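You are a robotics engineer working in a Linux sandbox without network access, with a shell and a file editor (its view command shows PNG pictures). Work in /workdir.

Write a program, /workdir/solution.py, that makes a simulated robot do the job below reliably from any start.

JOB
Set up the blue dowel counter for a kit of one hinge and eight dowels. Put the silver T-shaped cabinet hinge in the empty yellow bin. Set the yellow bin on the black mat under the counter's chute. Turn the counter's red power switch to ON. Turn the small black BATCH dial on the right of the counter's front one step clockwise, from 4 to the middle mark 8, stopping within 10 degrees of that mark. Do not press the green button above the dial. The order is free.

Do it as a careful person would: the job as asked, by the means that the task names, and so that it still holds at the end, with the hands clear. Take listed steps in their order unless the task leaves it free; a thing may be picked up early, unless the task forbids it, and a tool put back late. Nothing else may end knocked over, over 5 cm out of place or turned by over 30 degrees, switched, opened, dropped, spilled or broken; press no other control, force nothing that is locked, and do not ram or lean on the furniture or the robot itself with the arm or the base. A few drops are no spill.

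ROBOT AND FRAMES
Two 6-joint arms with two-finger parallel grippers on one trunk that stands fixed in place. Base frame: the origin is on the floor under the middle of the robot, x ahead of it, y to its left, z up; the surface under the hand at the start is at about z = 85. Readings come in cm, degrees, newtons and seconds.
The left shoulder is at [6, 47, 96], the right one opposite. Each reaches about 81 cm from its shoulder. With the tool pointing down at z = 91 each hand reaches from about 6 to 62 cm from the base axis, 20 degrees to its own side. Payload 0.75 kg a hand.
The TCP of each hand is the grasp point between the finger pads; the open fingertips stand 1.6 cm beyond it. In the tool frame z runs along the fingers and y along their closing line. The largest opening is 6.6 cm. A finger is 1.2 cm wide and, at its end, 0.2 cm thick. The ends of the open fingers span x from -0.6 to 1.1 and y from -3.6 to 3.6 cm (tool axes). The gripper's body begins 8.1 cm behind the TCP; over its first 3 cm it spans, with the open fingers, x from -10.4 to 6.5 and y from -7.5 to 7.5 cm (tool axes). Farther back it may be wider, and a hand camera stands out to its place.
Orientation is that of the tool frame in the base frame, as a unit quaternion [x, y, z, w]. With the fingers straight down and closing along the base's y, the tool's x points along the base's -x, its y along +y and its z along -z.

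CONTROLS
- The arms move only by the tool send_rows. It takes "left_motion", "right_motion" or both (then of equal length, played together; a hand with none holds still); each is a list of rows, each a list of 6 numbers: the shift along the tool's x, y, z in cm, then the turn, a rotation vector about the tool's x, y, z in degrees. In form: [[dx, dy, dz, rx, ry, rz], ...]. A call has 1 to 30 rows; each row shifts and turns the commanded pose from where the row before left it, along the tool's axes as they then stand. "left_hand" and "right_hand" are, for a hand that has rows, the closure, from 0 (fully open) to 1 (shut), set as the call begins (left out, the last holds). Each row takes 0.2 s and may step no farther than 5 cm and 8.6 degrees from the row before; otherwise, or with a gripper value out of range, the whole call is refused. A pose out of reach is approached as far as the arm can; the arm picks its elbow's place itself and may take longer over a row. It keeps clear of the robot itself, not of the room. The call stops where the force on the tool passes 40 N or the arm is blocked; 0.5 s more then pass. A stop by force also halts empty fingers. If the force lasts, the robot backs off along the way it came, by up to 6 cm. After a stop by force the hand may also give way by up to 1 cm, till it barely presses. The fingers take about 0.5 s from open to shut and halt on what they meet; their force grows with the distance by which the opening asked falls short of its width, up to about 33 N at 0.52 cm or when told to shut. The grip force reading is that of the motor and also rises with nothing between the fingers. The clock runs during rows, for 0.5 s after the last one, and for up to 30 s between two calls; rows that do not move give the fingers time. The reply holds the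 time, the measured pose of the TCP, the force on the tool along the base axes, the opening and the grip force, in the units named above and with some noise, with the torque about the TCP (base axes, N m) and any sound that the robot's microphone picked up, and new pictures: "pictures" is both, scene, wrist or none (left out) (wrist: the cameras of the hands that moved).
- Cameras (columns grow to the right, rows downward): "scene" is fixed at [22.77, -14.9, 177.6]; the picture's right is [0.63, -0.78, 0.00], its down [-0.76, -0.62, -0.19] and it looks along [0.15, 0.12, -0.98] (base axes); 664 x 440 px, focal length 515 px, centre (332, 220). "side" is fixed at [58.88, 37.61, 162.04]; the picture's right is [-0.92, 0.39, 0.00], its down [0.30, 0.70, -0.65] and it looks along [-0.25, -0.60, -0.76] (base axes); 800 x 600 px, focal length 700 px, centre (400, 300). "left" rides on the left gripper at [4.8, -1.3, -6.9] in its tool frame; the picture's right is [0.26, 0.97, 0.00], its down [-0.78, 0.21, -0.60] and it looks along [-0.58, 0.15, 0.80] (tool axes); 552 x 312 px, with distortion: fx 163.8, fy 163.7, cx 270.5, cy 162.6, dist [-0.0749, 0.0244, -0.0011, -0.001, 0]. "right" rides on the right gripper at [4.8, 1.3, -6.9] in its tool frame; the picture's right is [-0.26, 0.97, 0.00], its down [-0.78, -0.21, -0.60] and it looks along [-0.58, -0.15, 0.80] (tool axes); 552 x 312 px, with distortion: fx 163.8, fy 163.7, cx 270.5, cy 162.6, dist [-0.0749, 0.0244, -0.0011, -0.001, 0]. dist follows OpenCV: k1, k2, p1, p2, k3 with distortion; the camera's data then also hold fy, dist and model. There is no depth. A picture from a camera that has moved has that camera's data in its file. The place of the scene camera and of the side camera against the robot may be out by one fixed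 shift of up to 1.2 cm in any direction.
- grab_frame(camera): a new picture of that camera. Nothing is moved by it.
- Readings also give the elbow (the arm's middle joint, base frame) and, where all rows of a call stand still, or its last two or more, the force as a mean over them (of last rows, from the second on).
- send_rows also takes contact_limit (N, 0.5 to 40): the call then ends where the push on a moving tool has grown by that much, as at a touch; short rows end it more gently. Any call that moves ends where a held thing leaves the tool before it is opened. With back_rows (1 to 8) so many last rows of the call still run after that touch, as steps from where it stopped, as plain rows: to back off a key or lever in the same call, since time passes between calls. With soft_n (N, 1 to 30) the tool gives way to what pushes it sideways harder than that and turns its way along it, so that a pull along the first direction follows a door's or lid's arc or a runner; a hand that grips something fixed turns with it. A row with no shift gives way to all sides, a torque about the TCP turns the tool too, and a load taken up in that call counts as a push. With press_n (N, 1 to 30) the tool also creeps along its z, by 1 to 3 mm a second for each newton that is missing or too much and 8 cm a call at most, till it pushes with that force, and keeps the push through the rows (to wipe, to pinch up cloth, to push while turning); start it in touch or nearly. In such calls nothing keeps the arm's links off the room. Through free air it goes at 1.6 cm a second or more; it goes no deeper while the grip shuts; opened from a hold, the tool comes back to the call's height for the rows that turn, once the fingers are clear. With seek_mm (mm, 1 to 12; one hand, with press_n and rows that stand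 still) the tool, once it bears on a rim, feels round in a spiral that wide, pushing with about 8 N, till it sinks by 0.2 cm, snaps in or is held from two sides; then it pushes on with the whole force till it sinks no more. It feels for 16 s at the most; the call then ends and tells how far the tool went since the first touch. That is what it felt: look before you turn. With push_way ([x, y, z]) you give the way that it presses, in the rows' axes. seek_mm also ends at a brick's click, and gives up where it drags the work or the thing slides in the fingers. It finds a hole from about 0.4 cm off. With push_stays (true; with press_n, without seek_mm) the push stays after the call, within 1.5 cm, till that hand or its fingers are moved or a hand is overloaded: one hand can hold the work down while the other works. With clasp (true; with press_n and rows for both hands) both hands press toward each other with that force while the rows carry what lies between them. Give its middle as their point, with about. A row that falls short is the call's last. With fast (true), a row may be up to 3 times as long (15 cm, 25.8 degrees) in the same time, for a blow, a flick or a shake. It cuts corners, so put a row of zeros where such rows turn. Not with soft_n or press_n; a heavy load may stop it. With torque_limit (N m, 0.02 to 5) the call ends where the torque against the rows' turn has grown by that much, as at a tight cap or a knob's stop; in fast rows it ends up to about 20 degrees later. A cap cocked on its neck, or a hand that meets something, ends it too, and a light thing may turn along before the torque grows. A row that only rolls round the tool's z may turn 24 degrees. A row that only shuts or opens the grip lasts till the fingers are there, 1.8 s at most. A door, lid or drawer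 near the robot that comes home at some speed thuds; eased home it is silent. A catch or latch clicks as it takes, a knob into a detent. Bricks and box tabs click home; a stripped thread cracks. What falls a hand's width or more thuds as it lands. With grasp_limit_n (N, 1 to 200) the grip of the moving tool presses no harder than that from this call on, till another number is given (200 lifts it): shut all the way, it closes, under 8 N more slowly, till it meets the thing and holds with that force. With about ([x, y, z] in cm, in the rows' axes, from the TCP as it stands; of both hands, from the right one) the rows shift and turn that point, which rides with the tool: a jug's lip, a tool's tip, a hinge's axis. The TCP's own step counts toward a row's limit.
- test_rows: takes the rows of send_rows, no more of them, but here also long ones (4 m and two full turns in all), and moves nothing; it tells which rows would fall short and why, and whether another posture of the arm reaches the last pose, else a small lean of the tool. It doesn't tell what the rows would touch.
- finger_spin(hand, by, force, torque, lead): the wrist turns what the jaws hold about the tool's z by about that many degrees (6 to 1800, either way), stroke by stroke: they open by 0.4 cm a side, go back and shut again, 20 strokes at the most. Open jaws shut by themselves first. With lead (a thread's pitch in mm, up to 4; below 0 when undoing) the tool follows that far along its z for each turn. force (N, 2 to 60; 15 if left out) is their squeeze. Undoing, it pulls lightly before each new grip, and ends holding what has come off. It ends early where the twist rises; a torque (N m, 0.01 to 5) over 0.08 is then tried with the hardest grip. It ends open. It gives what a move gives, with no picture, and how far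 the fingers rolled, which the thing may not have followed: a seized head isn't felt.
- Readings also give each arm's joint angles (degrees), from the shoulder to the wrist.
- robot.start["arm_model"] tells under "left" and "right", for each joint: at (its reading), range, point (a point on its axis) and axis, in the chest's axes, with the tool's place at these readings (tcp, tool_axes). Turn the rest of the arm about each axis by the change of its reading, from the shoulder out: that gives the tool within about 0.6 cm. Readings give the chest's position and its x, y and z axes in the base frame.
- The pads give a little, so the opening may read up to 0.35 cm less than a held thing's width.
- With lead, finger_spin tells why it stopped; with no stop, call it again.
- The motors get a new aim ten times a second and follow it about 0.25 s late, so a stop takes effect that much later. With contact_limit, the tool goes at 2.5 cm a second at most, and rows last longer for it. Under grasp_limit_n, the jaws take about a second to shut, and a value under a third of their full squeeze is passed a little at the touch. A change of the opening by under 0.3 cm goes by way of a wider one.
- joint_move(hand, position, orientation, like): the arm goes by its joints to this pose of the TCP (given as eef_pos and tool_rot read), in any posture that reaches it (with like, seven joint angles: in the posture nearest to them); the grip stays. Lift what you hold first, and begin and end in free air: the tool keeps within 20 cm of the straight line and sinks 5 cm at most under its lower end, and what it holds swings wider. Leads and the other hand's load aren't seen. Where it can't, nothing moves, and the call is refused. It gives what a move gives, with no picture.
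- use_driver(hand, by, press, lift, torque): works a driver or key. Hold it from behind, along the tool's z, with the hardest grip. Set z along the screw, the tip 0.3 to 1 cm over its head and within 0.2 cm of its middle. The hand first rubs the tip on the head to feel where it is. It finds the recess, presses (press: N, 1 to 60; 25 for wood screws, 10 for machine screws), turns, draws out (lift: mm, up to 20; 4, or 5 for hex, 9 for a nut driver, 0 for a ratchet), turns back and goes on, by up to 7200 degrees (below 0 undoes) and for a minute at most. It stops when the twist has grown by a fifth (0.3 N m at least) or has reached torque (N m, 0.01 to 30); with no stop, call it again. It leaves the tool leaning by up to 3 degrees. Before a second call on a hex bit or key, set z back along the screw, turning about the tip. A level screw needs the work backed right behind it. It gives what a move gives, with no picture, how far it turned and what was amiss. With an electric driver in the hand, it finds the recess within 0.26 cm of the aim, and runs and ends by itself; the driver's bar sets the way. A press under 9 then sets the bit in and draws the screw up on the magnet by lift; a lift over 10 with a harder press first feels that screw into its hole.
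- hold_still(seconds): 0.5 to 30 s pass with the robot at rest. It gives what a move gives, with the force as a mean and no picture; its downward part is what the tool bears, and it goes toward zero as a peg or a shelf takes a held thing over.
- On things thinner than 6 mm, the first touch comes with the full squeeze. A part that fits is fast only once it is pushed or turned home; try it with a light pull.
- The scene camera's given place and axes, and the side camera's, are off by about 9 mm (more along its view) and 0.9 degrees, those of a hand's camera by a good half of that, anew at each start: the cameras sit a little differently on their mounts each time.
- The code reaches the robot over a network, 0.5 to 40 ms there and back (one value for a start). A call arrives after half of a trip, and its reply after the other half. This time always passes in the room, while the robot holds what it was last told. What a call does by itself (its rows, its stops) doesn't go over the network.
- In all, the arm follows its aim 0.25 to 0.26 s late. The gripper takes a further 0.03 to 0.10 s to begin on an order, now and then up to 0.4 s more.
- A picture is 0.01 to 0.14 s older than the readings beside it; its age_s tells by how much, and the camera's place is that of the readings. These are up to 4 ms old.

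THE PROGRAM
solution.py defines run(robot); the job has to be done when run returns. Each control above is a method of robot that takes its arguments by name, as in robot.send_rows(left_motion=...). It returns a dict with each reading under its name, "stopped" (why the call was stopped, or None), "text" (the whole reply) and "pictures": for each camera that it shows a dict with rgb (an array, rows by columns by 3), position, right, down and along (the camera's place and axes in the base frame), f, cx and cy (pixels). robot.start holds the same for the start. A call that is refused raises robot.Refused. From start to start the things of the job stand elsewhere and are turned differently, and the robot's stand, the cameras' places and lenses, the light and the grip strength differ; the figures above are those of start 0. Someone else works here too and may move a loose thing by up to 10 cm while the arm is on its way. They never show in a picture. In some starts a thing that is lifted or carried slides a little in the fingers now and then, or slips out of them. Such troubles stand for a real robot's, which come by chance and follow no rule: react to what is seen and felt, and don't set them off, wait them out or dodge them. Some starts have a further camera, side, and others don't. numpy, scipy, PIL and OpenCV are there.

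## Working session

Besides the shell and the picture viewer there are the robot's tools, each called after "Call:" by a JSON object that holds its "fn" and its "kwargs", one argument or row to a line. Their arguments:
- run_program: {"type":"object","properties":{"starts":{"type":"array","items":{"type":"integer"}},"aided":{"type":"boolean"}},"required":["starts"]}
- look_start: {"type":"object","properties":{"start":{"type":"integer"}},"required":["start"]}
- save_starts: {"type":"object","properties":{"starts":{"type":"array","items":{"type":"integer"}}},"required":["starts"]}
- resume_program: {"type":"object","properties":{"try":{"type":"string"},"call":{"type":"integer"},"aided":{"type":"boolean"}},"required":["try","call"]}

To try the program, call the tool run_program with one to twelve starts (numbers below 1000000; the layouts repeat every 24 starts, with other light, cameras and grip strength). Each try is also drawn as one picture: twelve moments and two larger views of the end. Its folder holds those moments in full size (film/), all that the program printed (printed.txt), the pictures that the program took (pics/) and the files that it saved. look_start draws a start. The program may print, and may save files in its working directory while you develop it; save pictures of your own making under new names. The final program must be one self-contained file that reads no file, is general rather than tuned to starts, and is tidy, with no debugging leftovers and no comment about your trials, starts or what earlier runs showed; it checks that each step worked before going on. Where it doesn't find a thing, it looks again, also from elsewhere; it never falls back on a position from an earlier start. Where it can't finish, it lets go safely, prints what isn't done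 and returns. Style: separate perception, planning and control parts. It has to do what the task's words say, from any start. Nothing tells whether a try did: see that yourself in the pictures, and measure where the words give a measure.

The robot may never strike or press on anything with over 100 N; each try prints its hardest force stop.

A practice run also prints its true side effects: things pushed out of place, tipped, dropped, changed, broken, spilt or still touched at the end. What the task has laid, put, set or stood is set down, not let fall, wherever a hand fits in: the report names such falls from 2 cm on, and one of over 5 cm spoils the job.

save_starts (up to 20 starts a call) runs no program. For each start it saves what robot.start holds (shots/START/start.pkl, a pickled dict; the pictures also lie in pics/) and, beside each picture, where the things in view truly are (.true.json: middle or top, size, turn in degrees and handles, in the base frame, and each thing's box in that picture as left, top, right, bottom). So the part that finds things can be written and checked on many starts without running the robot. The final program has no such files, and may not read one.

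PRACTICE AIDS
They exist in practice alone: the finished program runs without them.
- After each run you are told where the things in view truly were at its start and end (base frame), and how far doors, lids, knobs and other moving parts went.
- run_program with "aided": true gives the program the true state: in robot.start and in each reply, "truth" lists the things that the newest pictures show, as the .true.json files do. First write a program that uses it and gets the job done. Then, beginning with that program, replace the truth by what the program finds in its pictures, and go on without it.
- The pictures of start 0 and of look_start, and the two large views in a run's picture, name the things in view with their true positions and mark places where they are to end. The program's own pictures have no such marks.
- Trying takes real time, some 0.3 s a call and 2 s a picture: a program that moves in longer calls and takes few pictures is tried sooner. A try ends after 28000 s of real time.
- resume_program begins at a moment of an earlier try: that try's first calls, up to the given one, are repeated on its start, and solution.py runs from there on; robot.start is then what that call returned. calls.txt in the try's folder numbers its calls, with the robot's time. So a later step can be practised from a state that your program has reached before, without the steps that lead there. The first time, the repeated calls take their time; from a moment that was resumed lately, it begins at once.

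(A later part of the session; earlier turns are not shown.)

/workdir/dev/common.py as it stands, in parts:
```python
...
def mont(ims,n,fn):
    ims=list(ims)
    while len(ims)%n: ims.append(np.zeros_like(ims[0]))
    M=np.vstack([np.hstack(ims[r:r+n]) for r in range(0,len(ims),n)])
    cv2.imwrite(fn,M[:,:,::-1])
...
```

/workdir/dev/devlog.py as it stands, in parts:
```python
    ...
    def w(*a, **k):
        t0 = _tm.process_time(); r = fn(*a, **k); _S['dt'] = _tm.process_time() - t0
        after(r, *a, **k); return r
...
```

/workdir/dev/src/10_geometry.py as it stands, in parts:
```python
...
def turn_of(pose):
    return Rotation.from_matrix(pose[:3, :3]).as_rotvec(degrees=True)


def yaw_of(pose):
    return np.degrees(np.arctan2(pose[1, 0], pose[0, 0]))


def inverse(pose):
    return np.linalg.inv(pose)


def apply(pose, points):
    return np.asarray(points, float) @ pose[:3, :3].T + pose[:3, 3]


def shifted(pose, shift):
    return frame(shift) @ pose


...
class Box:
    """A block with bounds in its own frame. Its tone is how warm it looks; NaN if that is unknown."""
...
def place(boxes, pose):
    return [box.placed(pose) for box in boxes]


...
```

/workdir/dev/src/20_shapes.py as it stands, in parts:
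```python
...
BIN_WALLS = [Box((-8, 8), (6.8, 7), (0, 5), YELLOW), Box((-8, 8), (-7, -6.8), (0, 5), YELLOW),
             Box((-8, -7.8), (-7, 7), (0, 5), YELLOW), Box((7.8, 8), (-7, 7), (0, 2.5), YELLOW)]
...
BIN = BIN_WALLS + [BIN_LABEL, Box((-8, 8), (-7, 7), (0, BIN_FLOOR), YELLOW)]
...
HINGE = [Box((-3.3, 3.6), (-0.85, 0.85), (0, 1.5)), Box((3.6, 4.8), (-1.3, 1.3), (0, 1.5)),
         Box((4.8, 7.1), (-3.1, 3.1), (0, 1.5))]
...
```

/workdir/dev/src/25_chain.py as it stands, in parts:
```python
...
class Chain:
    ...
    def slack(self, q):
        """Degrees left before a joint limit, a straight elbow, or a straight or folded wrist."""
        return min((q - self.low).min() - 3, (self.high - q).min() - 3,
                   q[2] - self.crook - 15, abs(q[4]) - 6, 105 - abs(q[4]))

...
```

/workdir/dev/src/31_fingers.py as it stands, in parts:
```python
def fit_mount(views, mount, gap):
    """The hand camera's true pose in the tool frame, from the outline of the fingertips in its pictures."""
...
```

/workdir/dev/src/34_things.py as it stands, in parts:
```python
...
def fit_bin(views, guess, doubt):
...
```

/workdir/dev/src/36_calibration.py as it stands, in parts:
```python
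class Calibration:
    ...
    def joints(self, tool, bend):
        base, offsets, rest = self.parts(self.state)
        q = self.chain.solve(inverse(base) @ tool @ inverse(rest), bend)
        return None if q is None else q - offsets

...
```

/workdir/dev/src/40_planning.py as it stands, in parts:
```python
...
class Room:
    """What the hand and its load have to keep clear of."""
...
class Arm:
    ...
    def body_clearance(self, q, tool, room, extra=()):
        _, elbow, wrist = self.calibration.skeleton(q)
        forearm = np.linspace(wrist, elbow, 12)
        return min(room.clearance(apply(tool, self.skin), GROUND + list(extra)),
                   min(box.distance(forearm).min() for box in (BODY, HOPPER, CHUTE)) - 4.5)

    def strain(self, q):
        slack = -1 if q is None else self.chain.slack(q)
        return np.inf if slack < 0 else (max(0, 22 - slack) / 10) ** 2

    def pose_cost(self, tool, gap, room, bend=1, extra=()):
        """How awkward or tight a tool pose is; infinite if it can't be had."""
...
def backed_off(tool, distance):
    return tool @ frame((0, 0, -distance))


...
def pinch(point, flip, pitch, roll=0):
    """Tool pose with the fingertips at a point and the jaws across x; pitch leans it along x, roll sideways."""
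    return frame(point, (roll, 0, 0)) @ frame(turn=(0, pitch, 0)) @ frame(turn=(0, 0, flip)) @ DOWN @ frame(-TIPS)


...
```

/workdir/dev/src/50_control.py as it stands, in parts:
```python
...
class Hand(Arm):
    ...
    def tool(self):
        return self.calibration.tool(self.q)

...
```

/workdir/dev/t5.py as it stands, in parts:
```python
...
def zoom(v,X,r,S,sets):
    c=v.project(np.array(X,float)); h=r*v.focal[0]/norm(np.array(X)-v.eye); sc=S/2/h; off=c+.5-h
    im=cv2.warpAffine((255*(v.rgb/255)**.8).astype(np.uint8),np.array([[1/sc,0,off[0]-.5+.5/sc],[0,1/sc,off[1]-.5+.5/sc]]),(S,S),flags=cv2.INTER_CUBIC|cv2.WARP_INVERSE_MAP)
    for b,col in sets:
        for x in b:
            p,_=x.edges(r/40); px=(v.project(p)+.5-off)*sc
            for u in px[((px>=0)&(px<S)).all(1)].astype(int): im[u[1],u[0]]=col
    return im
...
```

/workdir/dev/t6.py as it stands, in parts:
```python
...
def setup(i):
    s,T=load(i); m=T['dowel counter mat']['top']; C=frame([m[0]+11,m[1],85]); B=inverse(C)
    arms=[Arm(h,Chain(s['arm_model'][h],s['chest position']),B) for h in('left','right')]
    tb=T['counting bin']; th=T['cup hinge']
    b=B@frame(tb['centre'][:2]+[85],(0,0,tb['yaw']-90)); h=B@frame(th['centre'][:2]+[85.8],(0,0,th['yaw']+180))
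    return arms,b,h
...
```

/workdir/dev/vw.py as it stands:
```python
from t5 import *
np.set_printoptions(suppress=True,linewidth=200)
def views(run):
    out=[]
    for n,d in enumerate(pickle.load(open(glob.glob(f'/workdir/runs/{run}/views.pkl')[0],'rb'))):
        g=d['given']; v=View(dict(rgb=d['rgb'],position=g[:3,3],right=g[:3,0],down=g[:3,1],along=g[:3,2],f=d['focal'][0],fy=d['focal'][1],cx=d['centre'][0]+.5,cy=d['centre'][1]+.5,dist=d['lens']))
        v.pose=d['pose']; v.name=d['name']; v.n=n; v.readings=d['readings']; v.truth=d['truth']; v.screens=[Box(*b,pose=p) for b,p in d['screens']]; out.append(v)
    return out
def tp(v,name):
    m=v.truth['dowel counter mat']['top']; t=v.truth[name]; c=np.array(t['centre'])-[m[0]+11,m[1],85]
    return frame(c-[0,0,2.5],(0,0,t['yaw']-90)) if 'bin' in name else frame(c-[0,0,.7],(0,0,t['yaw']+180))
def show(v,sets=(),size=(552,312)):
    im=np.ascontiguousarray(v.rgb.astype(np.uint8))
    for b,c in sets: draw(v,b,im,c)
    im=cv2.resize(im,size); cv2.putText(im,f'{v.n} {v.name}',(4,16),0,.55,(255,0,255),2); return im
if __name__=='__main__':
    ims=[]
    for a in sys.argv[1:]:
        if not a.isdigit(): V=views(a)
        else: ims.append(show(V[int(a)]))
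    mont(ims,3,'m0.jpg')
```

```bash
cd /workdir/dev; cat > t9.py <<'EOF'
from vw import *
V=views('006_start5'); W=views('006_start19')
def fz(v):
    t=v.screens[0].pose; return zoom(v,t[:3,3],4.2,400,[([Box((-.44,.44),sorted((s*v.readings[v.name+'_finger_gap']/2,s*(v.readings[v.name+'_finger_gap']/2+.05))),(-.02,0),pose=t) for s in(-1,1)],(0,255,0)),(place(HINGE[:1],tp(v,'cup hinge')),(255,0,0))])
mont([fz(v) for v in (V[20],V[21],V[22],V[25],V[28],V[29],V[35],V[36],W[23],W[24],W[30],W[31])],4,'m0.jpg')
EOF
python t9.py; grep -h -B8 "grip 0" ../runs/006_start{2,6,7,10,0}/dev.txt | grep -E "grip 0" | cut -c1-40 | tr '\n' ';'; grep -h "plan hinge" ../runs/006_start{2,6,7,10,0,19}/dev.txt
```

```text
   r grip 0 gap 1.04 f 32.7 F [-14.4, -0;   r grip 0 gap 1.76 f 33.1 F [0.9, 5.4,;   r grip 0 gap 0.22 f 33.2 F [0.6, 1.0,;   r grip 0 gap 1.08 f 33.4 F [-6.6, -6.;   r grip 0 gap 1.05 f 33.2 F [1.6, 4.0,;   r grip 0 gap 1.62 f 32.9 F [-4.3, -5.;   r grip 0 gap 1.02 f 32.9 F [-11.3, -1;   r grip 0 gap 1.05 f 29.5 F [9.6, 7.3,;   l grip 0 gap 1.74 f 29.7 F [-7.8, 17.;   r grip 0 gap 0.24 f 30.3 F [-8.0, -12;   r grip 0 gap 1.08 f 29.5 F [-10.9, -1;   r grip 0 gap 1.06 f 23.6 F [9.7, 8.4,;   l grip 0 gap 1.75 f 24.1 F [-12.6, 18;   l grip 0 gap 0.23 f 24.1 F [-18.1, 6.;   l grip 0 gap 1.1 f 24.0 F [-8.2, 5.2,;   r grip 0 gap 1.03 f 33.4 F [-14.1, -7;   l grip 0 gap 1.6 f 32.9 F [-11.9, 22.;   r grip 0 gap 1.06 f 32.8 F [-12.4, -1; plan hinge right cost 6.7 z [ 0.5  -0.1  -0.86] y [-0.78 -0.47 -0.41] goal [-14.43  22.2    0.3 ] 27 1.2s
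 plan hinge right cost 6.3 z [ 0.65  0.07 -0.76] y [0.05 0.99 0.14] goal [-18.97  23.66   0.3 ] 59 2.5s
 plan hinge left cost 5.9 z [ 0.29 -0.48 -0.83] y [-0.53 -0.8   0.28] goal [-15.74  27.95   0.3 ] 35 2.9s
 plan hinge left cost 10.9 z [ 0.61 -0.05 -0.79] y [-0.58 -0.7  -0.41] goal [-11.74  23.59   0.3 ] -170 1.8s
 plan hinge left cost 7.8 z [ 0.43 -0.28 -0.86] y [-0.72 -0.68 -0.14] goal [-8.93 24.5   0.3 ] 171 1.3s
 plan hinge right cost 6.9 z [ 0.07  0.21 -0.98] y [ 0.56 -0.82 -0.14] goal [-11.58  23.03   0.3 ] -100 1.3s
 plan hinge right cost 6.0 z [ 0.07  0.21 -0.98] y [ 0.56 -0.82 -0.14] goal [-11.59  23.01   0.3 ] -100 1.7sTraceback (most recent call last):
  File "/workdir/dev/t9.py", line 5, in <module>
    mont([fz(v) for v in (V[20],V[21],V[22],V[25],V[28],V[29],V[35],V[36],W[23],W[24],W[30],W[31])],4,'m0.jpg')
          ~~^^^
  File "/workdir/dev/t9.py", line 4, in fz
    t=v.screens[0].pose; return zoom(v,t[:3,3],4.2,400,[([Box((-.44,.44),sorted((s*v.readings[v.name+'_finger_gap']/2,s*(v.readings[v.name+'_finger_gap']/2+.05))),(-.02,0),pose=t) for s in(-1,1)],(0,255,0)),(place(HINGE[:1],tp(v,'cup hinge')),(255,0,0))])
      ~~~~~~~~~^^^
IndexError: list index out of range
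```

View /workdir/dev/m0.jpg

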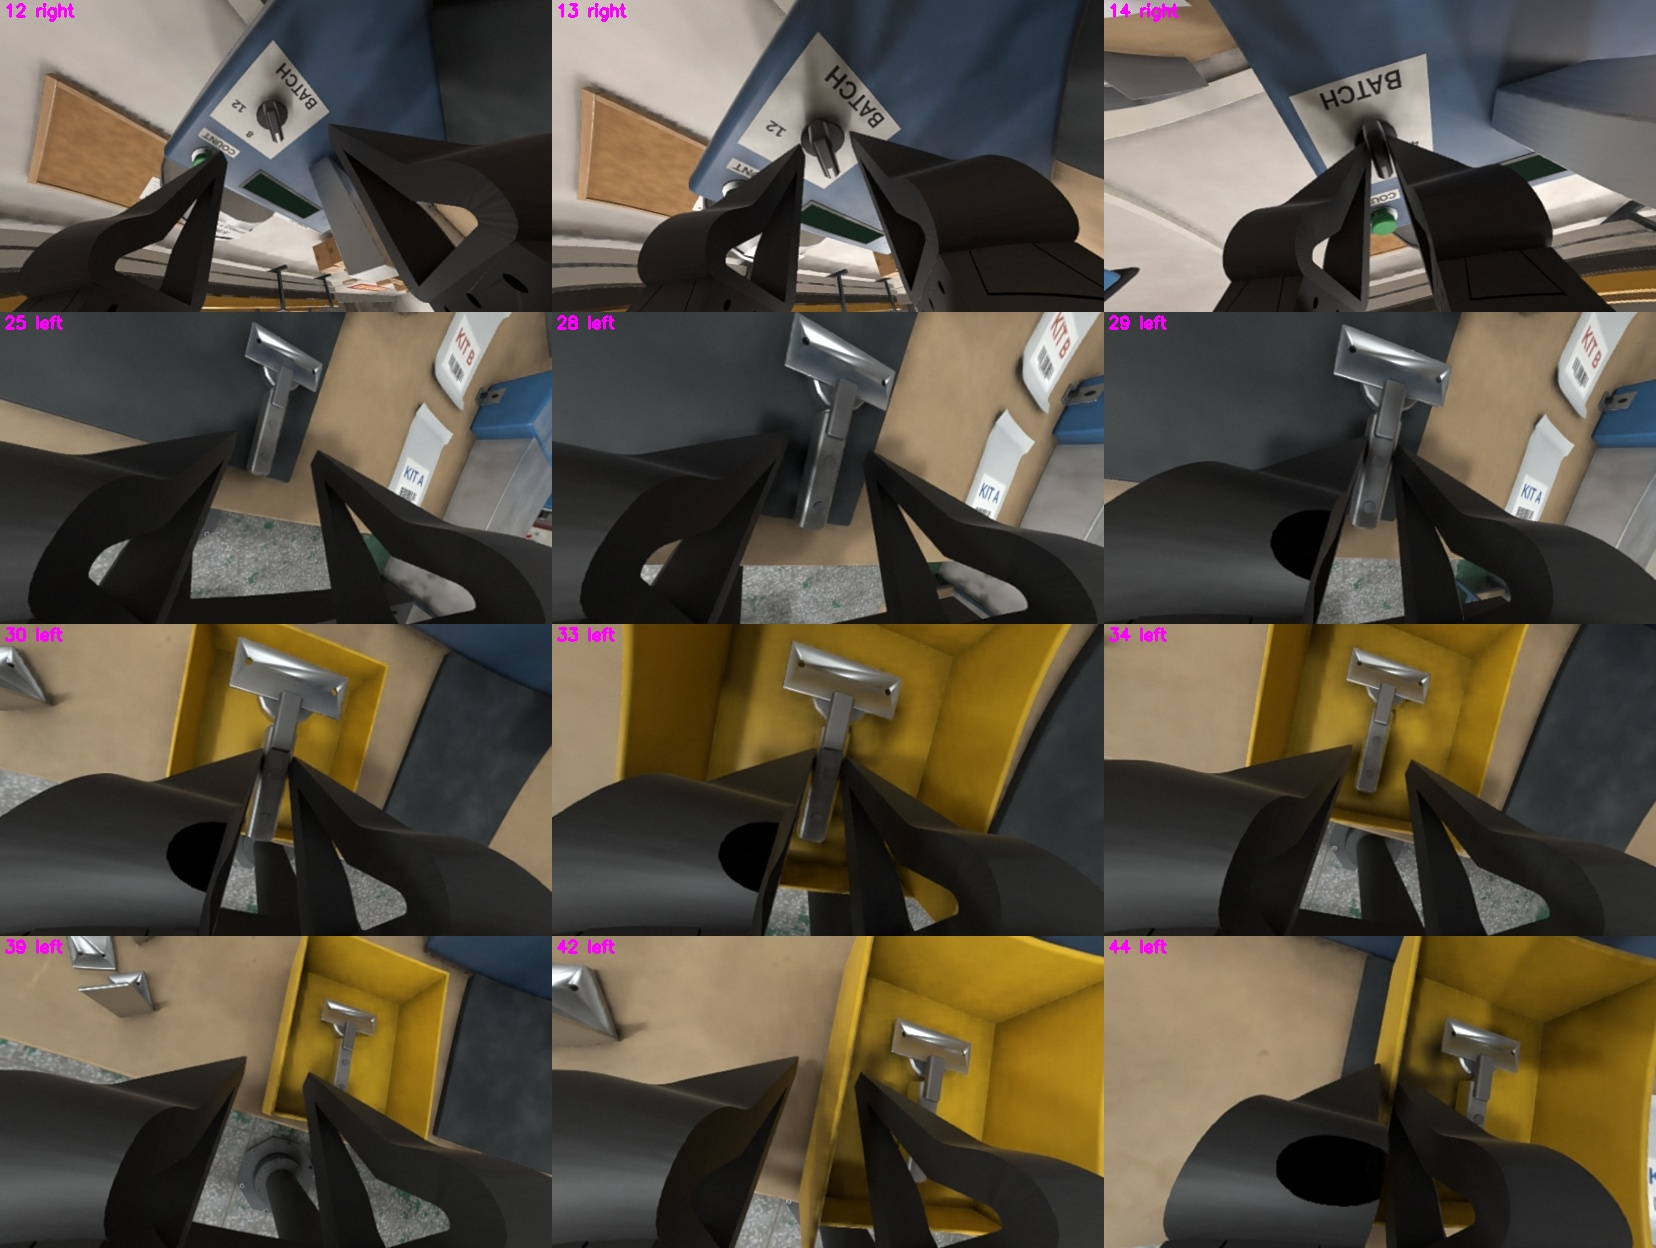

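```bash
cd /workdir/dev; sed -i 's/V\[20\],V\[21\],V\[22\],V\[25\],V\[28\],V\[29\],V\[35\],V\[36\]/V[9],V[23],V[24],V[25],V[28],V[29],V[35],V[36]/' t9.py; python t9.py
```

```text
(no output)
```

View /workdir/dev/m0.jpg

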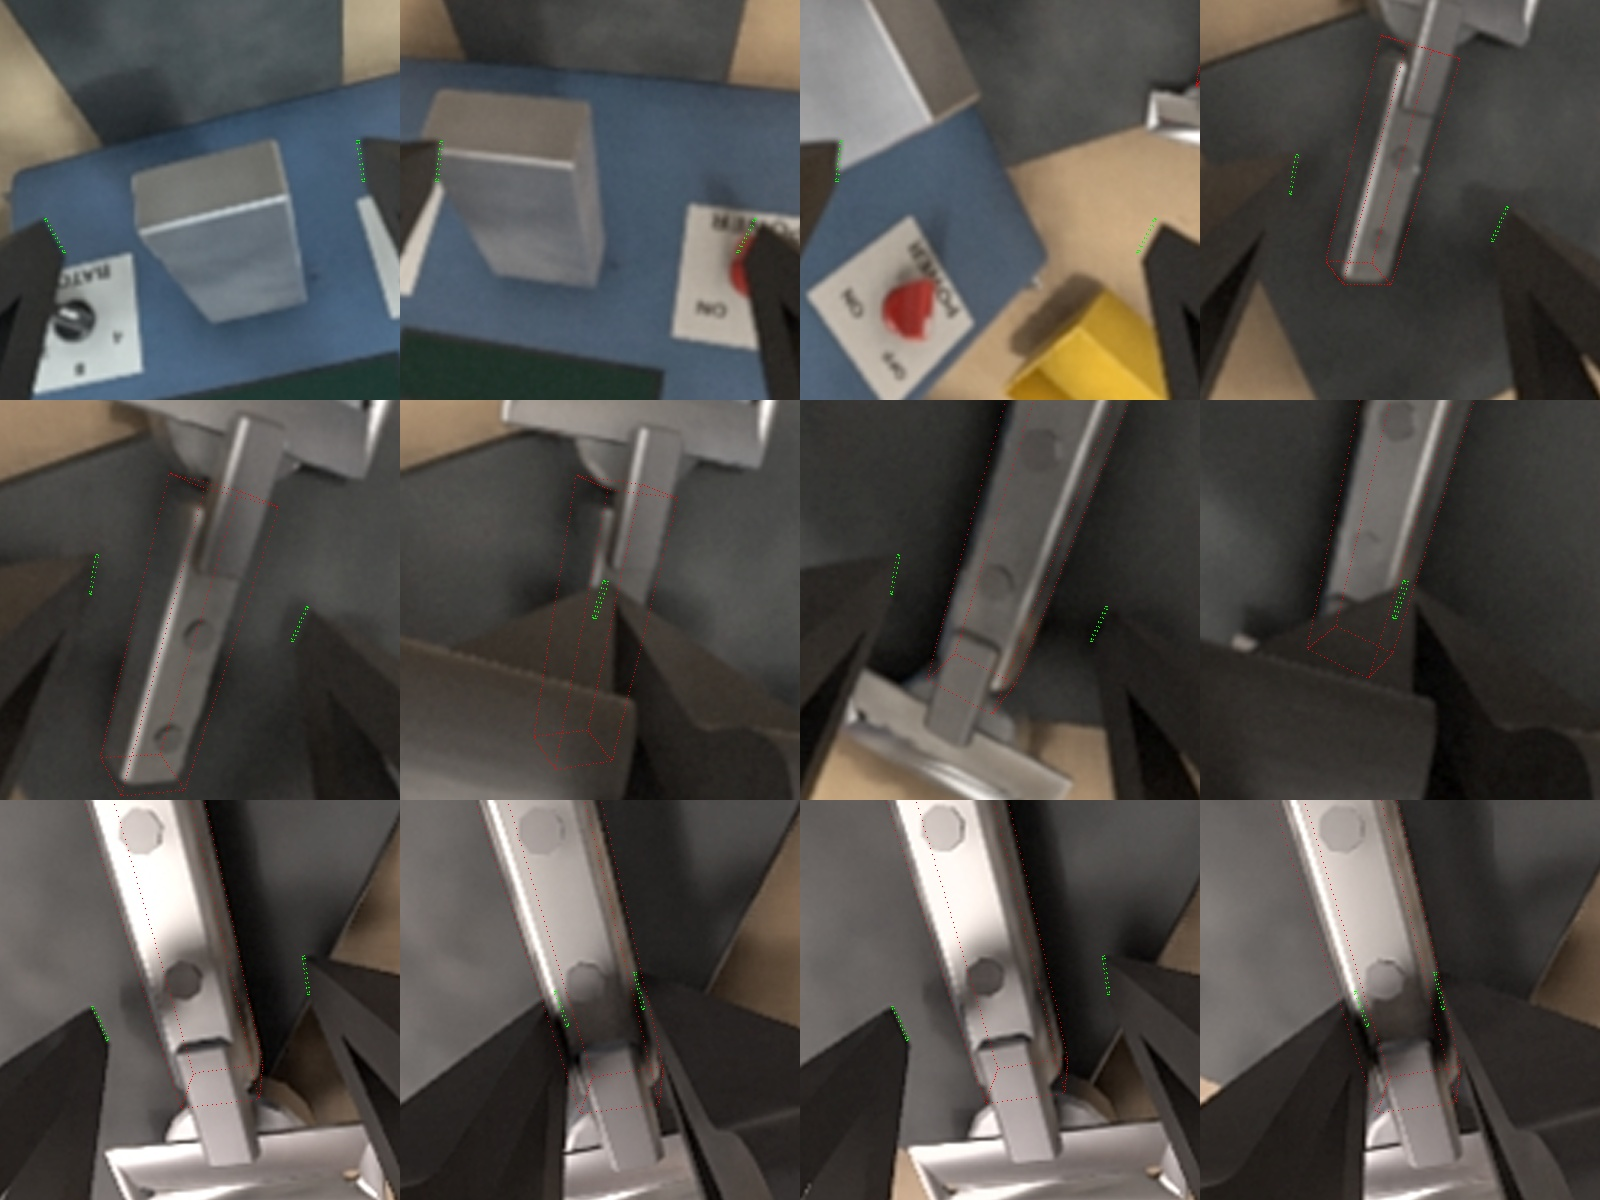

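```bash
cd /workdir/dev; cat > t10.py <<'EOF'
from t6 import *
np.set_printoptions(suppress=True,linewidth=200)
for i in (0,1,3,10,13,18,19,20,22,23):
    arms,b,h=setup(i); room=Room(place(BIN_WALLS,b)); c=HingeCargo
    print(i,'base',arms[0].calibration.base[:2,3].round(0),'grip pt',apply(h,(1.6,0,0))[:2].round(1),f'yaw {yaw_of(h):.0f} bin',b[:2,3].round(1),f'{yaw_of(b):.0f}')
    for a in arms:
      for rm,nm in((room,'bin'),(Room(),'nobin')):
        P=[]
        for along,flip,pitch,roll in itertools.product((2.4,1.6,0.2,-1.2,-2.4),(0,180),range(-70,71,10),range(-32,33,8)):
            t=h@pinch((along,0,0.6),flip,pitch,roll); q=a.calibration.joints(t,1)
            if a.strain(q)<np.inf and a.pose_cost(t,4.4,rm)<np.inf: P.append((round(a.body_clearance(q,t,rm),1),along,flip,pitch,roll,round(a.chain.slack(q)),a.pose_cost(backed_off(t,4.5),4.4,rm)<np.inf))
        P.sort(key=lambda p:-(min(p[0],2.5)-abs(p[4])/30-abs(p[1]-1.6)/5))
        print('    ',a.side[0],nm,len(P),np.array(P[:2],float).tolist())
EOF
python t10.py
```

```text
0 base [-56.  15.] grip pt [-14.3   7.1] yaw 132 bin [-10.9  24.3] -10
     l bin 105 [[2.8, 2.4, 0.0, 20.0, 0.0, 4.0, 1.0], [2.6, 1.6, 0.0, 30.0, -8.0, 12.0, 1.0]]
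     l nobin 160 [[3.5, 1.6, 0.0, 30.0, 0.0, 7.0, 1.0], [3.1, 1.6, 180.0, 40.0, 0.0, 23.0, 1.0]]
     r bin 149 [[2.6, 2.4, 0.0, 20.0, 0.0, 23.0, 1.0], [2.6, 1.6, 0.0, 30.0, -8.0, 26.0, 1.0]]
     r nobin 165 [[3.4, 1.6, 0.0, 30.0, 0.0, 19.0, 1.0], [3.1, 1.6, 180.0, 40.0, 0.0, 14.0, 1.0]]
1 base [-56.   5.] grip pt [-12.9  -4.2] yaw 148 bin [-11.9  25.5] 168
     l bin 24 [[2.4, 2.4, 180.0, 40.0, -16.0, 13.0, 1.0], [2.3, 2.4, 180.0, 40.0, -24.0, 9.0, 1.0]]
     l nobin 24 [[2.4, 2.4, 180.0, 40.0, -16.0, 13.0, 1.0], [2.3, 2.4, 180.0, 40.0, -24.0, 9.0, 1.0]]
     r bin 65 [[2.3, 2.4, 0.0, 40.0, 0.0, 26.0, 1.0], [1.9, 1.6, 0.0, 40.0, 0.0, 26.0, 1.0]]
     r nobin 65 [[2.3, 2.4, 0.0, 40.0, 0.0, 26.0, 1.0], [1.9, 1.6, 0.0, 40.0, 0.0, 26.0, 1.0]]
3 base [-56.   5.] grip pt [-12.8   1.9] yaw 65 bin [-8.  24.7] -89
     l bin 14 [[1.8, 2.4, 180.0, 40.0, -24.0, 28.0, 1.0], [1.8, 1.6, 180.0, 40.0, -32.0, 26.0, 1.0]]
     l nobin 19 [[1.8, 2.4, 180.0, 40.0, -24.0, 28.0, 1.0], [1.2, 2.4, 180.0, 50.0, -8.0, 19.0, 0.0]]
     r bin 54 [[2.0, -1.2, 0.0, -40.0, -16.0, 3.0, 1.0], [2.2, -2.4, 0.0, -30.0, -16.0, 18.0, 1.0]]
     r nobin 54 [[2.0, -1.2, 0.0, -40.0, -16.0, 3.0, 1.0], [2.2, -2.4, 0.0, -30.0, -16.0, 18.0, 1.0]]
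10 base [-61.   0.] grip pt [-14.3   5.7] yaw 141 bin [-13.7  22.5] -70
     l bin 103 [[2.5, 1.6, 0.0, 30.0, 0.0, 5.0, 1.0], [3.2, 2.4, 0.0, 30.0, 0.0, 6.0, 1.0]]
     l nobin 168 [[2.5, 1.6, 0.0, 30.0, 0.0, 5.0, 1.0], [3.2, 2.4, 0.0, 30.0, 0.0, 6.0, 1.0]]
     r bin 30 [[3.4, 1.6, 0.0, 20.0, -24.0, 5.0, 1.0], [2.7, 2.4, 0.0, 10.0, -24.0, 11.0, 1.0]]
     r nobin 30 [[3.4, 1.6, 0.0, 20.0, -24.0, 5.0, 1.0], [2.7, 2.4, 0.0, 10.0, -24.0, 11.0, 1.0]]
13 base [-56.   5.] grip pt [-13.   -6.8] yaw 19 bin [-9.1 25.5] 14
     l bin 24 [[2.7, 1.6, 180.0, -30.0, -32.0, 10.0, 1.0], [2.4, 2.4, 180.0, -30.0, -32.0, 10.0, 1.0]]
     l nobin 24 [[2.7, 1.6, 180.0, -30.0, -32.0, 10.0, 1.0], [2.4, 2.4, 180.0, -30.0, -32.0, 10.0, 1.0]]
     r bin 265 [[3.5, 1.6, 180.0, -30.0, 0.0, 27.0, 1.0], [2.9, 1.6, 180.0, -20.0, 0.0, 29.0, 1.0]]
     r nobin 265 [[3.5, 1.6, 180.0, -30.0, 0.0, 27.0, 1.0], [2.9, 1.6, 180.0, -20.0, 0.0, 29.0, 1.0]]
18 base [-66.   5.] grip pt [-13.7  -4.9] yaw 35 bin [-18.4  19.5] 68
     l bin 0 []
     l nobin 0 []
     r bin 234 [[2.3, 1.6, 180.0, -40.0, 0.0, 6.0, 1.0], [2.5, 0.2, 0.0, -40.0, 0.0, 11.0, 1.0]]
     r nobin 234 [[2.3, 1.6, 180.0, -40.0, 0.0, 6.0, 1.0], [2.5, 0.2, 0.0, -40.0, 0.0, 11.0, 1.0]]
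19 base [-56.  25.] grip pt [-12.7  -6.9] yaw -146 bin [-11.7  20.8] 20
     l bin 0 []
     l nobin 0 []
     r bin 161 [[3.3, 1.6, 0.0, 30.0, 0.0, 13.0, 1.0], [2.4, 1.6, 0.0, 20.0, 0.0, 14.0, 1.0]]
     r nobin 161 [[3.3, 1.6, 0.0, 30.0, 0.0, 13.0, 1.0], [2.4, 1.6, 0.0, 20.0, 0.0, 14.0, 1.0]]
20 base [-61.  10.] grip pt [-12.5  -5.1] yaw 29 bin [-13.8  20.1] -178
     l bin 0 []
     l nobin 0 []
     r bin 210 [[2.3, 1.6, 180.0, -40.0, 0.0, 7.0, 1.0], [2.5, 0.2, 180.0, -30.0, 0.0, 12.0, 1.0]]
     r nobin 210 [[2.3, 1.6, 180.0, -40.0, 0.0, 7.0, 1.0], [2.5, 0.2, 180.0, -30.0, 0.0, 12.0, 1.0]]
22 base [-56.   5.] grip pt [-16.2  -4.8] yaw 116 bin [-7.  28.9] 163
     l bin 63 [[2.6, 1.6, 0.0, 30.0, -24.0, 4.0, 1.0], [2.6, 1.6, 180.0, 30.0, -24.0, 19.0, 1.0]]
     l nobin 63 [[2.6, 1.6, 0.0, 30.0, -24.0, 4.0, 1.0], [2.6, 1.6, 180.0, 30.0, -24.0, 19.0, 1.0]]
     r bin 322 [[2.9, 1.6, 0.0, -40.0, -8.0, 39.0, 1.0], [2.2, 1.6, 180.0, -40.0, 0.0, 35.0, 0.0]]
     r nobin 322 [[2.9, 1.6, 0.0, -40.0, -8.0, 39.0, 1.0], [2.2, 1.6, 180.0, -40.0, 0.0, 35.0, 0.0]]
23 base [-61.   0.] grip pt [-12.6  -6.2] yaw -81 bin [-10.1  21.1] -65
     l bin 0 []
     l nobin 0 []
     r bin 135 [[2.4, 2.4, 0.0, 30.0, 8.0, 30.0, 1.0], [2.4, 2.4, 180.0, 40.0, 8.0, 30.0, 1.0]]
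     r nobin 135 [[2.4, 2.4, 0.0, 30.0, 8.0, 30.0, 1.0], [2.4, 2.4, 180.0, 40.0, 8.0, 30.0, 1.0]]
```

```bash
cd /workdir/dev; grep -h "knob #" ../runs/006*/dev.txt | awk '{printf "%s ", $NF}'; echo; cat > t11.py <<'EOF'
from vw import *
import re
for run in ['005_start4']+[f'006_start{i}' for i in (0,2,5,6,7,10,19,20)]:
    V=views(run)
    for h in('left','right'):
        W=[v for v in V if v.name==h]
        if len(W)<6: continue
        m=inverse(tool(W[0].readings,h))@W[0].given; o=f'{run} {h[0]}'
        for S in ([W[1]],[W[2]],[W[3]],[W[4]],[W[5]],W[1:4],W[:6]):
            f=fit_mount(S,m,6.6); o+=f' {(f.pose-m)[:3,3].round(1)}{f.support:.1f}'
        print(o,flush=True)
EOF
python t11.py
```

```text
-60.5 0.0 -46.0 44.5 -60.5 -1.0 -46.5 44.5 -56.5 1.5 -42.0 44.0 -59.0 0.0 -44.5 44.0 -59.0 0.0 -43.0 46.5 -60.5 -0.5 -46.0 46.0 -58.5 1.0 -47.0 44.0 -59.0 0.5 -44.0 46.0 
005_start4 l [-0.4 -0.1  0.4]0.9 [-0.5 -0.1  0.4]0.9 [-0.5 -0.2  0.4]0.9 [-0.4 -0.1  0.3]0.8 [-0.5 -0.1  0.4]0.7 [-0.5 -0.2  0.4]0.8 [-0.5 -0.1  0.4]0.8
005_start4 r [ 0.5 -0.1 -0.4]0.7 [ 0.5 -0.1 -0.3]0.8 [ 0.5 -0.1 -0.3]0.7 [ 0.5 -0.1 -0.4]0.7 [ 0.5 -0.1 -0.4]0.6 [ 0.5 -0.1 -0.4]0.8 [ 0.5 -0.1 -0.4]0.7
006_start0 l [-0.1  0.7  0.1]0.8 [-0.1  0.6  0.3]0.9 [-0.1  0.6  0.2]0.9 [-0.1  0.7  0.1]0.9 [-0.1  0.7  0.1]0.7 [-0.1  0.6  0.2]1.0 [-0.1  0.7  0.1]0.8
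006_start0 r [-0.6 -0.  -0.2]0.9 [-0.6 -0.  -0.1]0.8 [-0.7 -0.  -0.2]0.8 [-0.6 -0.  -0.2]0.7 [-0.6 -0.  -0.2]0.7 [-0.7 -0.  -0.2]0.9 [-0.7 -0.  -0.2]0.8
006_start2 r [-0.2 -0.3  0.7]0.9 [-0.3 -0.3  0.7]0.7 [-0.3 -0.2  0.7]0.8 [-0.2 -0.2  0.4]0.8 [-0.3 -0.2  0.6]0.5 [-0.3 -0.3  0.8]0.7 [-0.3 -0.3  0.7]0.6
006_start5 l [ 0.2 -0.3 -1.3]0.9 [ 0.2 -0.3 -1.1]0.8 [ 0.2 -0.4 -1.1]0.9 [ 0.3 -0.3 -1.4]0.9 [ 0.2 -0.4 -1.1]0.8 [ 0.3 -0.3 -1.3]0.9 [ 0.3 -0.3 -1.4]0.9
006_start5 r [-0.3  0.8 -0.7]0.8 [-0.3  0.8 -0.7]0.9 [-0.2  0.8 -0.7]0.8 [-0.3  0.8 -0.8]0.9 [-0.3  0.8 -0.7]0.8 [-0.3  0.8 -0.8]0.8 [-0.3  0.8 -0.8]0.8
006_start6 r [ 0.2 -0.1  0.2]0.9 [ 0.3 -0.1  0.1]1.0 [ 0.2 -0.1  0.2]0.8 [ 0.2 -0.1  0.2]0.9 [ 0.3 -0.1  0. ]0.7 [ 0.2 -0.1  0.2]0.9 [ 0.2 -0.1  0.1]0.9
006_start7 l [-0.3 -0.3 -0.3]0.8 [-0.4 -0.3 -0.1]0.8 [-0.4 -0.3 -0.1]0.8 [-0.3 -0.3 -0.2]0.8 [-0.3 -0.3 -0.1]0.8 [-0.3 -0.3 -0.3]0.8 [-0.3 -0.3 -0.2]0.8
006_start7 r [ 0.2 -0.4 -0.4]0.9 [ 0.2 -0.4 -0.4]0.8 [ 0.2 -0.4 -0.4]0.8 [ 0.2 -0.4 -0.5]0.9 [ 0.1 -0.4 -0.4]0.8 [ 0.2 -0.4 -0.4]0.9 [ 0.2 -0.4 -0.4]0.9
006_start10 l [-0.   0.5 -0.3]0.8 [-0.   0.4 -0.3]0.9 [-0.   0.4 -0.4]0.9 [-0.   0.4 -0.4]0.8 [ 0.   0.5 -0.4]0.7 [-0.   0.4 -0.4]0.9 [-0.   0.5 -0.4]0.8
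006_start10 r [-0.   0.1 -0.5]0.7 [-0.   0.1 -0.5]0.7 [-0.   0.1 -0.5]0.7 [-0.2  0.1 -0.5]0.7 [-0.   0.1 -0.7]0.7 [-0.   0.1 -0.5]0.7 [-0.   0.1 -0.5]0.6
006_start19 r [ 0.3 -0.2 -0. ]0.9 [ 0.3 -0.2 -0. ]0.8 [ 0.3 -0.2 -0. ]0.9 [ 0.3 -0.2 -0.1]0.8 [ 0.3 -0.2 -0.1]0.7 [ 0.3 -0.2 -0. ]0.9 [ 0.3 -0.2 -0. ]0.8
006_start20 l [ 0.2  0.  -0.1]0.8 [ 0.2  0.1 -0.1]0.9 [ 0.2  0.  -0.1]0.9 [ 0.2  0.  -0.2]0.9 [ 0.2  0.  -0.1]0.8 [ 0.2  0.  -0.1]0.9 [ 0.2  0.  -0.1]0.9
006_start20 r [ 0.6 -0.9 -0.3]0.8 [ 0.6 -0.9 -0.3]0.8 [ 0.6 -0.8 -0.4]0.8 [ 0.6 -0.9 -0.3]0.8 [ 0.6 -0.9 -0.3]0.8 [ 0.6 -0.8 -0.4]0.8 [ 0.6 -0.9 -0.3]0.8
```

```bash
cd /workdir/dev; cat > t12.py <<'EOF'
from vw import *
ims=[]
for run in ['005_start4']+[f'006_start{i}' for i in (2,5,7,10,19)]:
    V=views(run)
    H=[v for v in V if v.name in('left','right') and 0.1<v.readings[v.name+'_finger_gap']<0.5]
    for v in H:
        t=tp(v,'counting bin'); S=[v]+[w for w in V[v.n+1:v.n+3] if w.name in('scene','side') and w.readings['t']==v.readings['t']]
        o=f'{run} #{v.n} true {t[:3,3].round(1)} {yaw_of(t):.0f}'
        for s in ([S[:1],S] if len(S)>1 else [S]):
            g=shifted(t,(.8,-.3,.4)); f=fit_bin(s,g,(1.5,.5,.7,5,6,3))
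            o+=f' | d {(f.pose-t)[:3,3].round(1)} {turn_of(inverse(t)@f.pose).round(1)} {f.support:.2f} {f.count}'
        print(o)
        if len(S)>1: ims+=[show(v,[(place(BIN,f.pose),(0,0,255))]),cv2.resize(zoom(S[1],t[:3,3],18,552,[(place(BIN,f.pose),(0,0,255))])[120:432],(552,312))]
mont(ims[:9],3,'m0.jpg')
EOF
python t12.py
```

```text
005_start4 #43 true [-16.7  24.2   0.9] -174 | d [0.1 0.2 0.1] [-1.2 -1.7  0.7] 1.00 36
005_start4 #44 true [-11.2  -0.2   3.4] -180 | d [0.1 0.3 0. ] [-1.6 -0.5  1.3] 0.95 40 | d [-0.1  0.3 -0. ] [-1.4  0.8  1.3] 0.97 184
005_start4 #47 true [-11.2  -0.3   0.8] -180 | d [0.2 0.3 0. ] [-0.5  0.1  0.9] 0.90 37
006_start2 #38 true [-12.8  22.8   0.1] -53 | d [ 0.5 -0.5  0.3] [ 0.4 -0.1  0.2] 1.00 18
006_start2 #39 true [-12.2   0.1   3.2] -180 | d [ 0.8 -0.   0.3] [ 0.4  0.1 -0.3] 1.00 16 | d [ 0.2  0.2 -0.2] [-1.9  0.6  1.4] 0.90 210
006_start2 #42 true [-12.2   0.1   0.8] -180 | d [ 0.8 -0.1  0.3] [ 0.3  0.2 -0.5] 1.00 16
006_start5 #43 true [-1.5 30.3  0.6] 120 | d [0.6 0.2 0. ] [-0.8 -0.2 -0.4] 0.84 46
006_start5 #44 true [-11.4   0.    3.4] -180 | d [ 0.7 -0.3 -0. ] [-1.4  0.4 -0.1] 0.59 35 | d [ 0.1  0.1 -0.1] [-0.5  0.5  0.7] 0.84 158
006_start5 #47 true [-11.2  -0.3   2.1] 179 | d [ 0.8 -0.3 -0.2] [-0.9 -4.8  0.1] 0.73 58
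006_start7 #35 true [-13.4  29.3   1.9] -145 | d [-0.1 -0.1 -0.1] [ 0.3  1.1 -0. ] 0.95 71
006_start7 #36 true [-11.7   0.    3.3] 179 | d [-0.2 -0.2  0.2] [ 1.4  1.  -0.3] 1.00 70 | d [-0.2 -0.1  0.2] [ 1.8  1.2 -0.8] 0.91 176
006_start7 #38 true [-11.6   0.1   0.9] 179 | d [-0.2 -0.2 -0. ] [-0.3  0.7  1. ] 1.00 102
006_start10 #43 true [-13.5  22.3   0.9] -70 | d [ 0.9 -0.7  0.4] [1.  0.7 0.3] 0.52 15
006_start10 #44 true [-10.8   0.1   3.4] 1 | d [-0.2 -0.2  0.4] [ 1.1  0.2 -0.5] 1.00 15 | d [ 0.1  0.1 -0. ] [2.3 0.3 0.2] 0.88 246
006_start10 #47 true [-10.8   0.    0.9] 1 | d [-0.3 -0.2  0.4] [ 0.4 -0.2 -0.6] 1.00 13
006_start19 #45 true [-11.9  20.6   0.2] 20 | d [ 0.5 -0.   0.2] [1.1 1.4 1.9] 0.80 88
006_start19 #46 true [-11.2  -0.1   3.3] 0 | d [0.4 0.1 0. ] [-0.8 -0.2  0.3] 0.94 92 | d [-0.  -0.1  0.3] [-2.2 -0.2  0.4] 0.77 221
006_start19 #49 true [-11.1  -0.3   0.8] -1 | d [0.4 0.1 0.1] [-0.1 -0.4  0.4] 0.93 87
```

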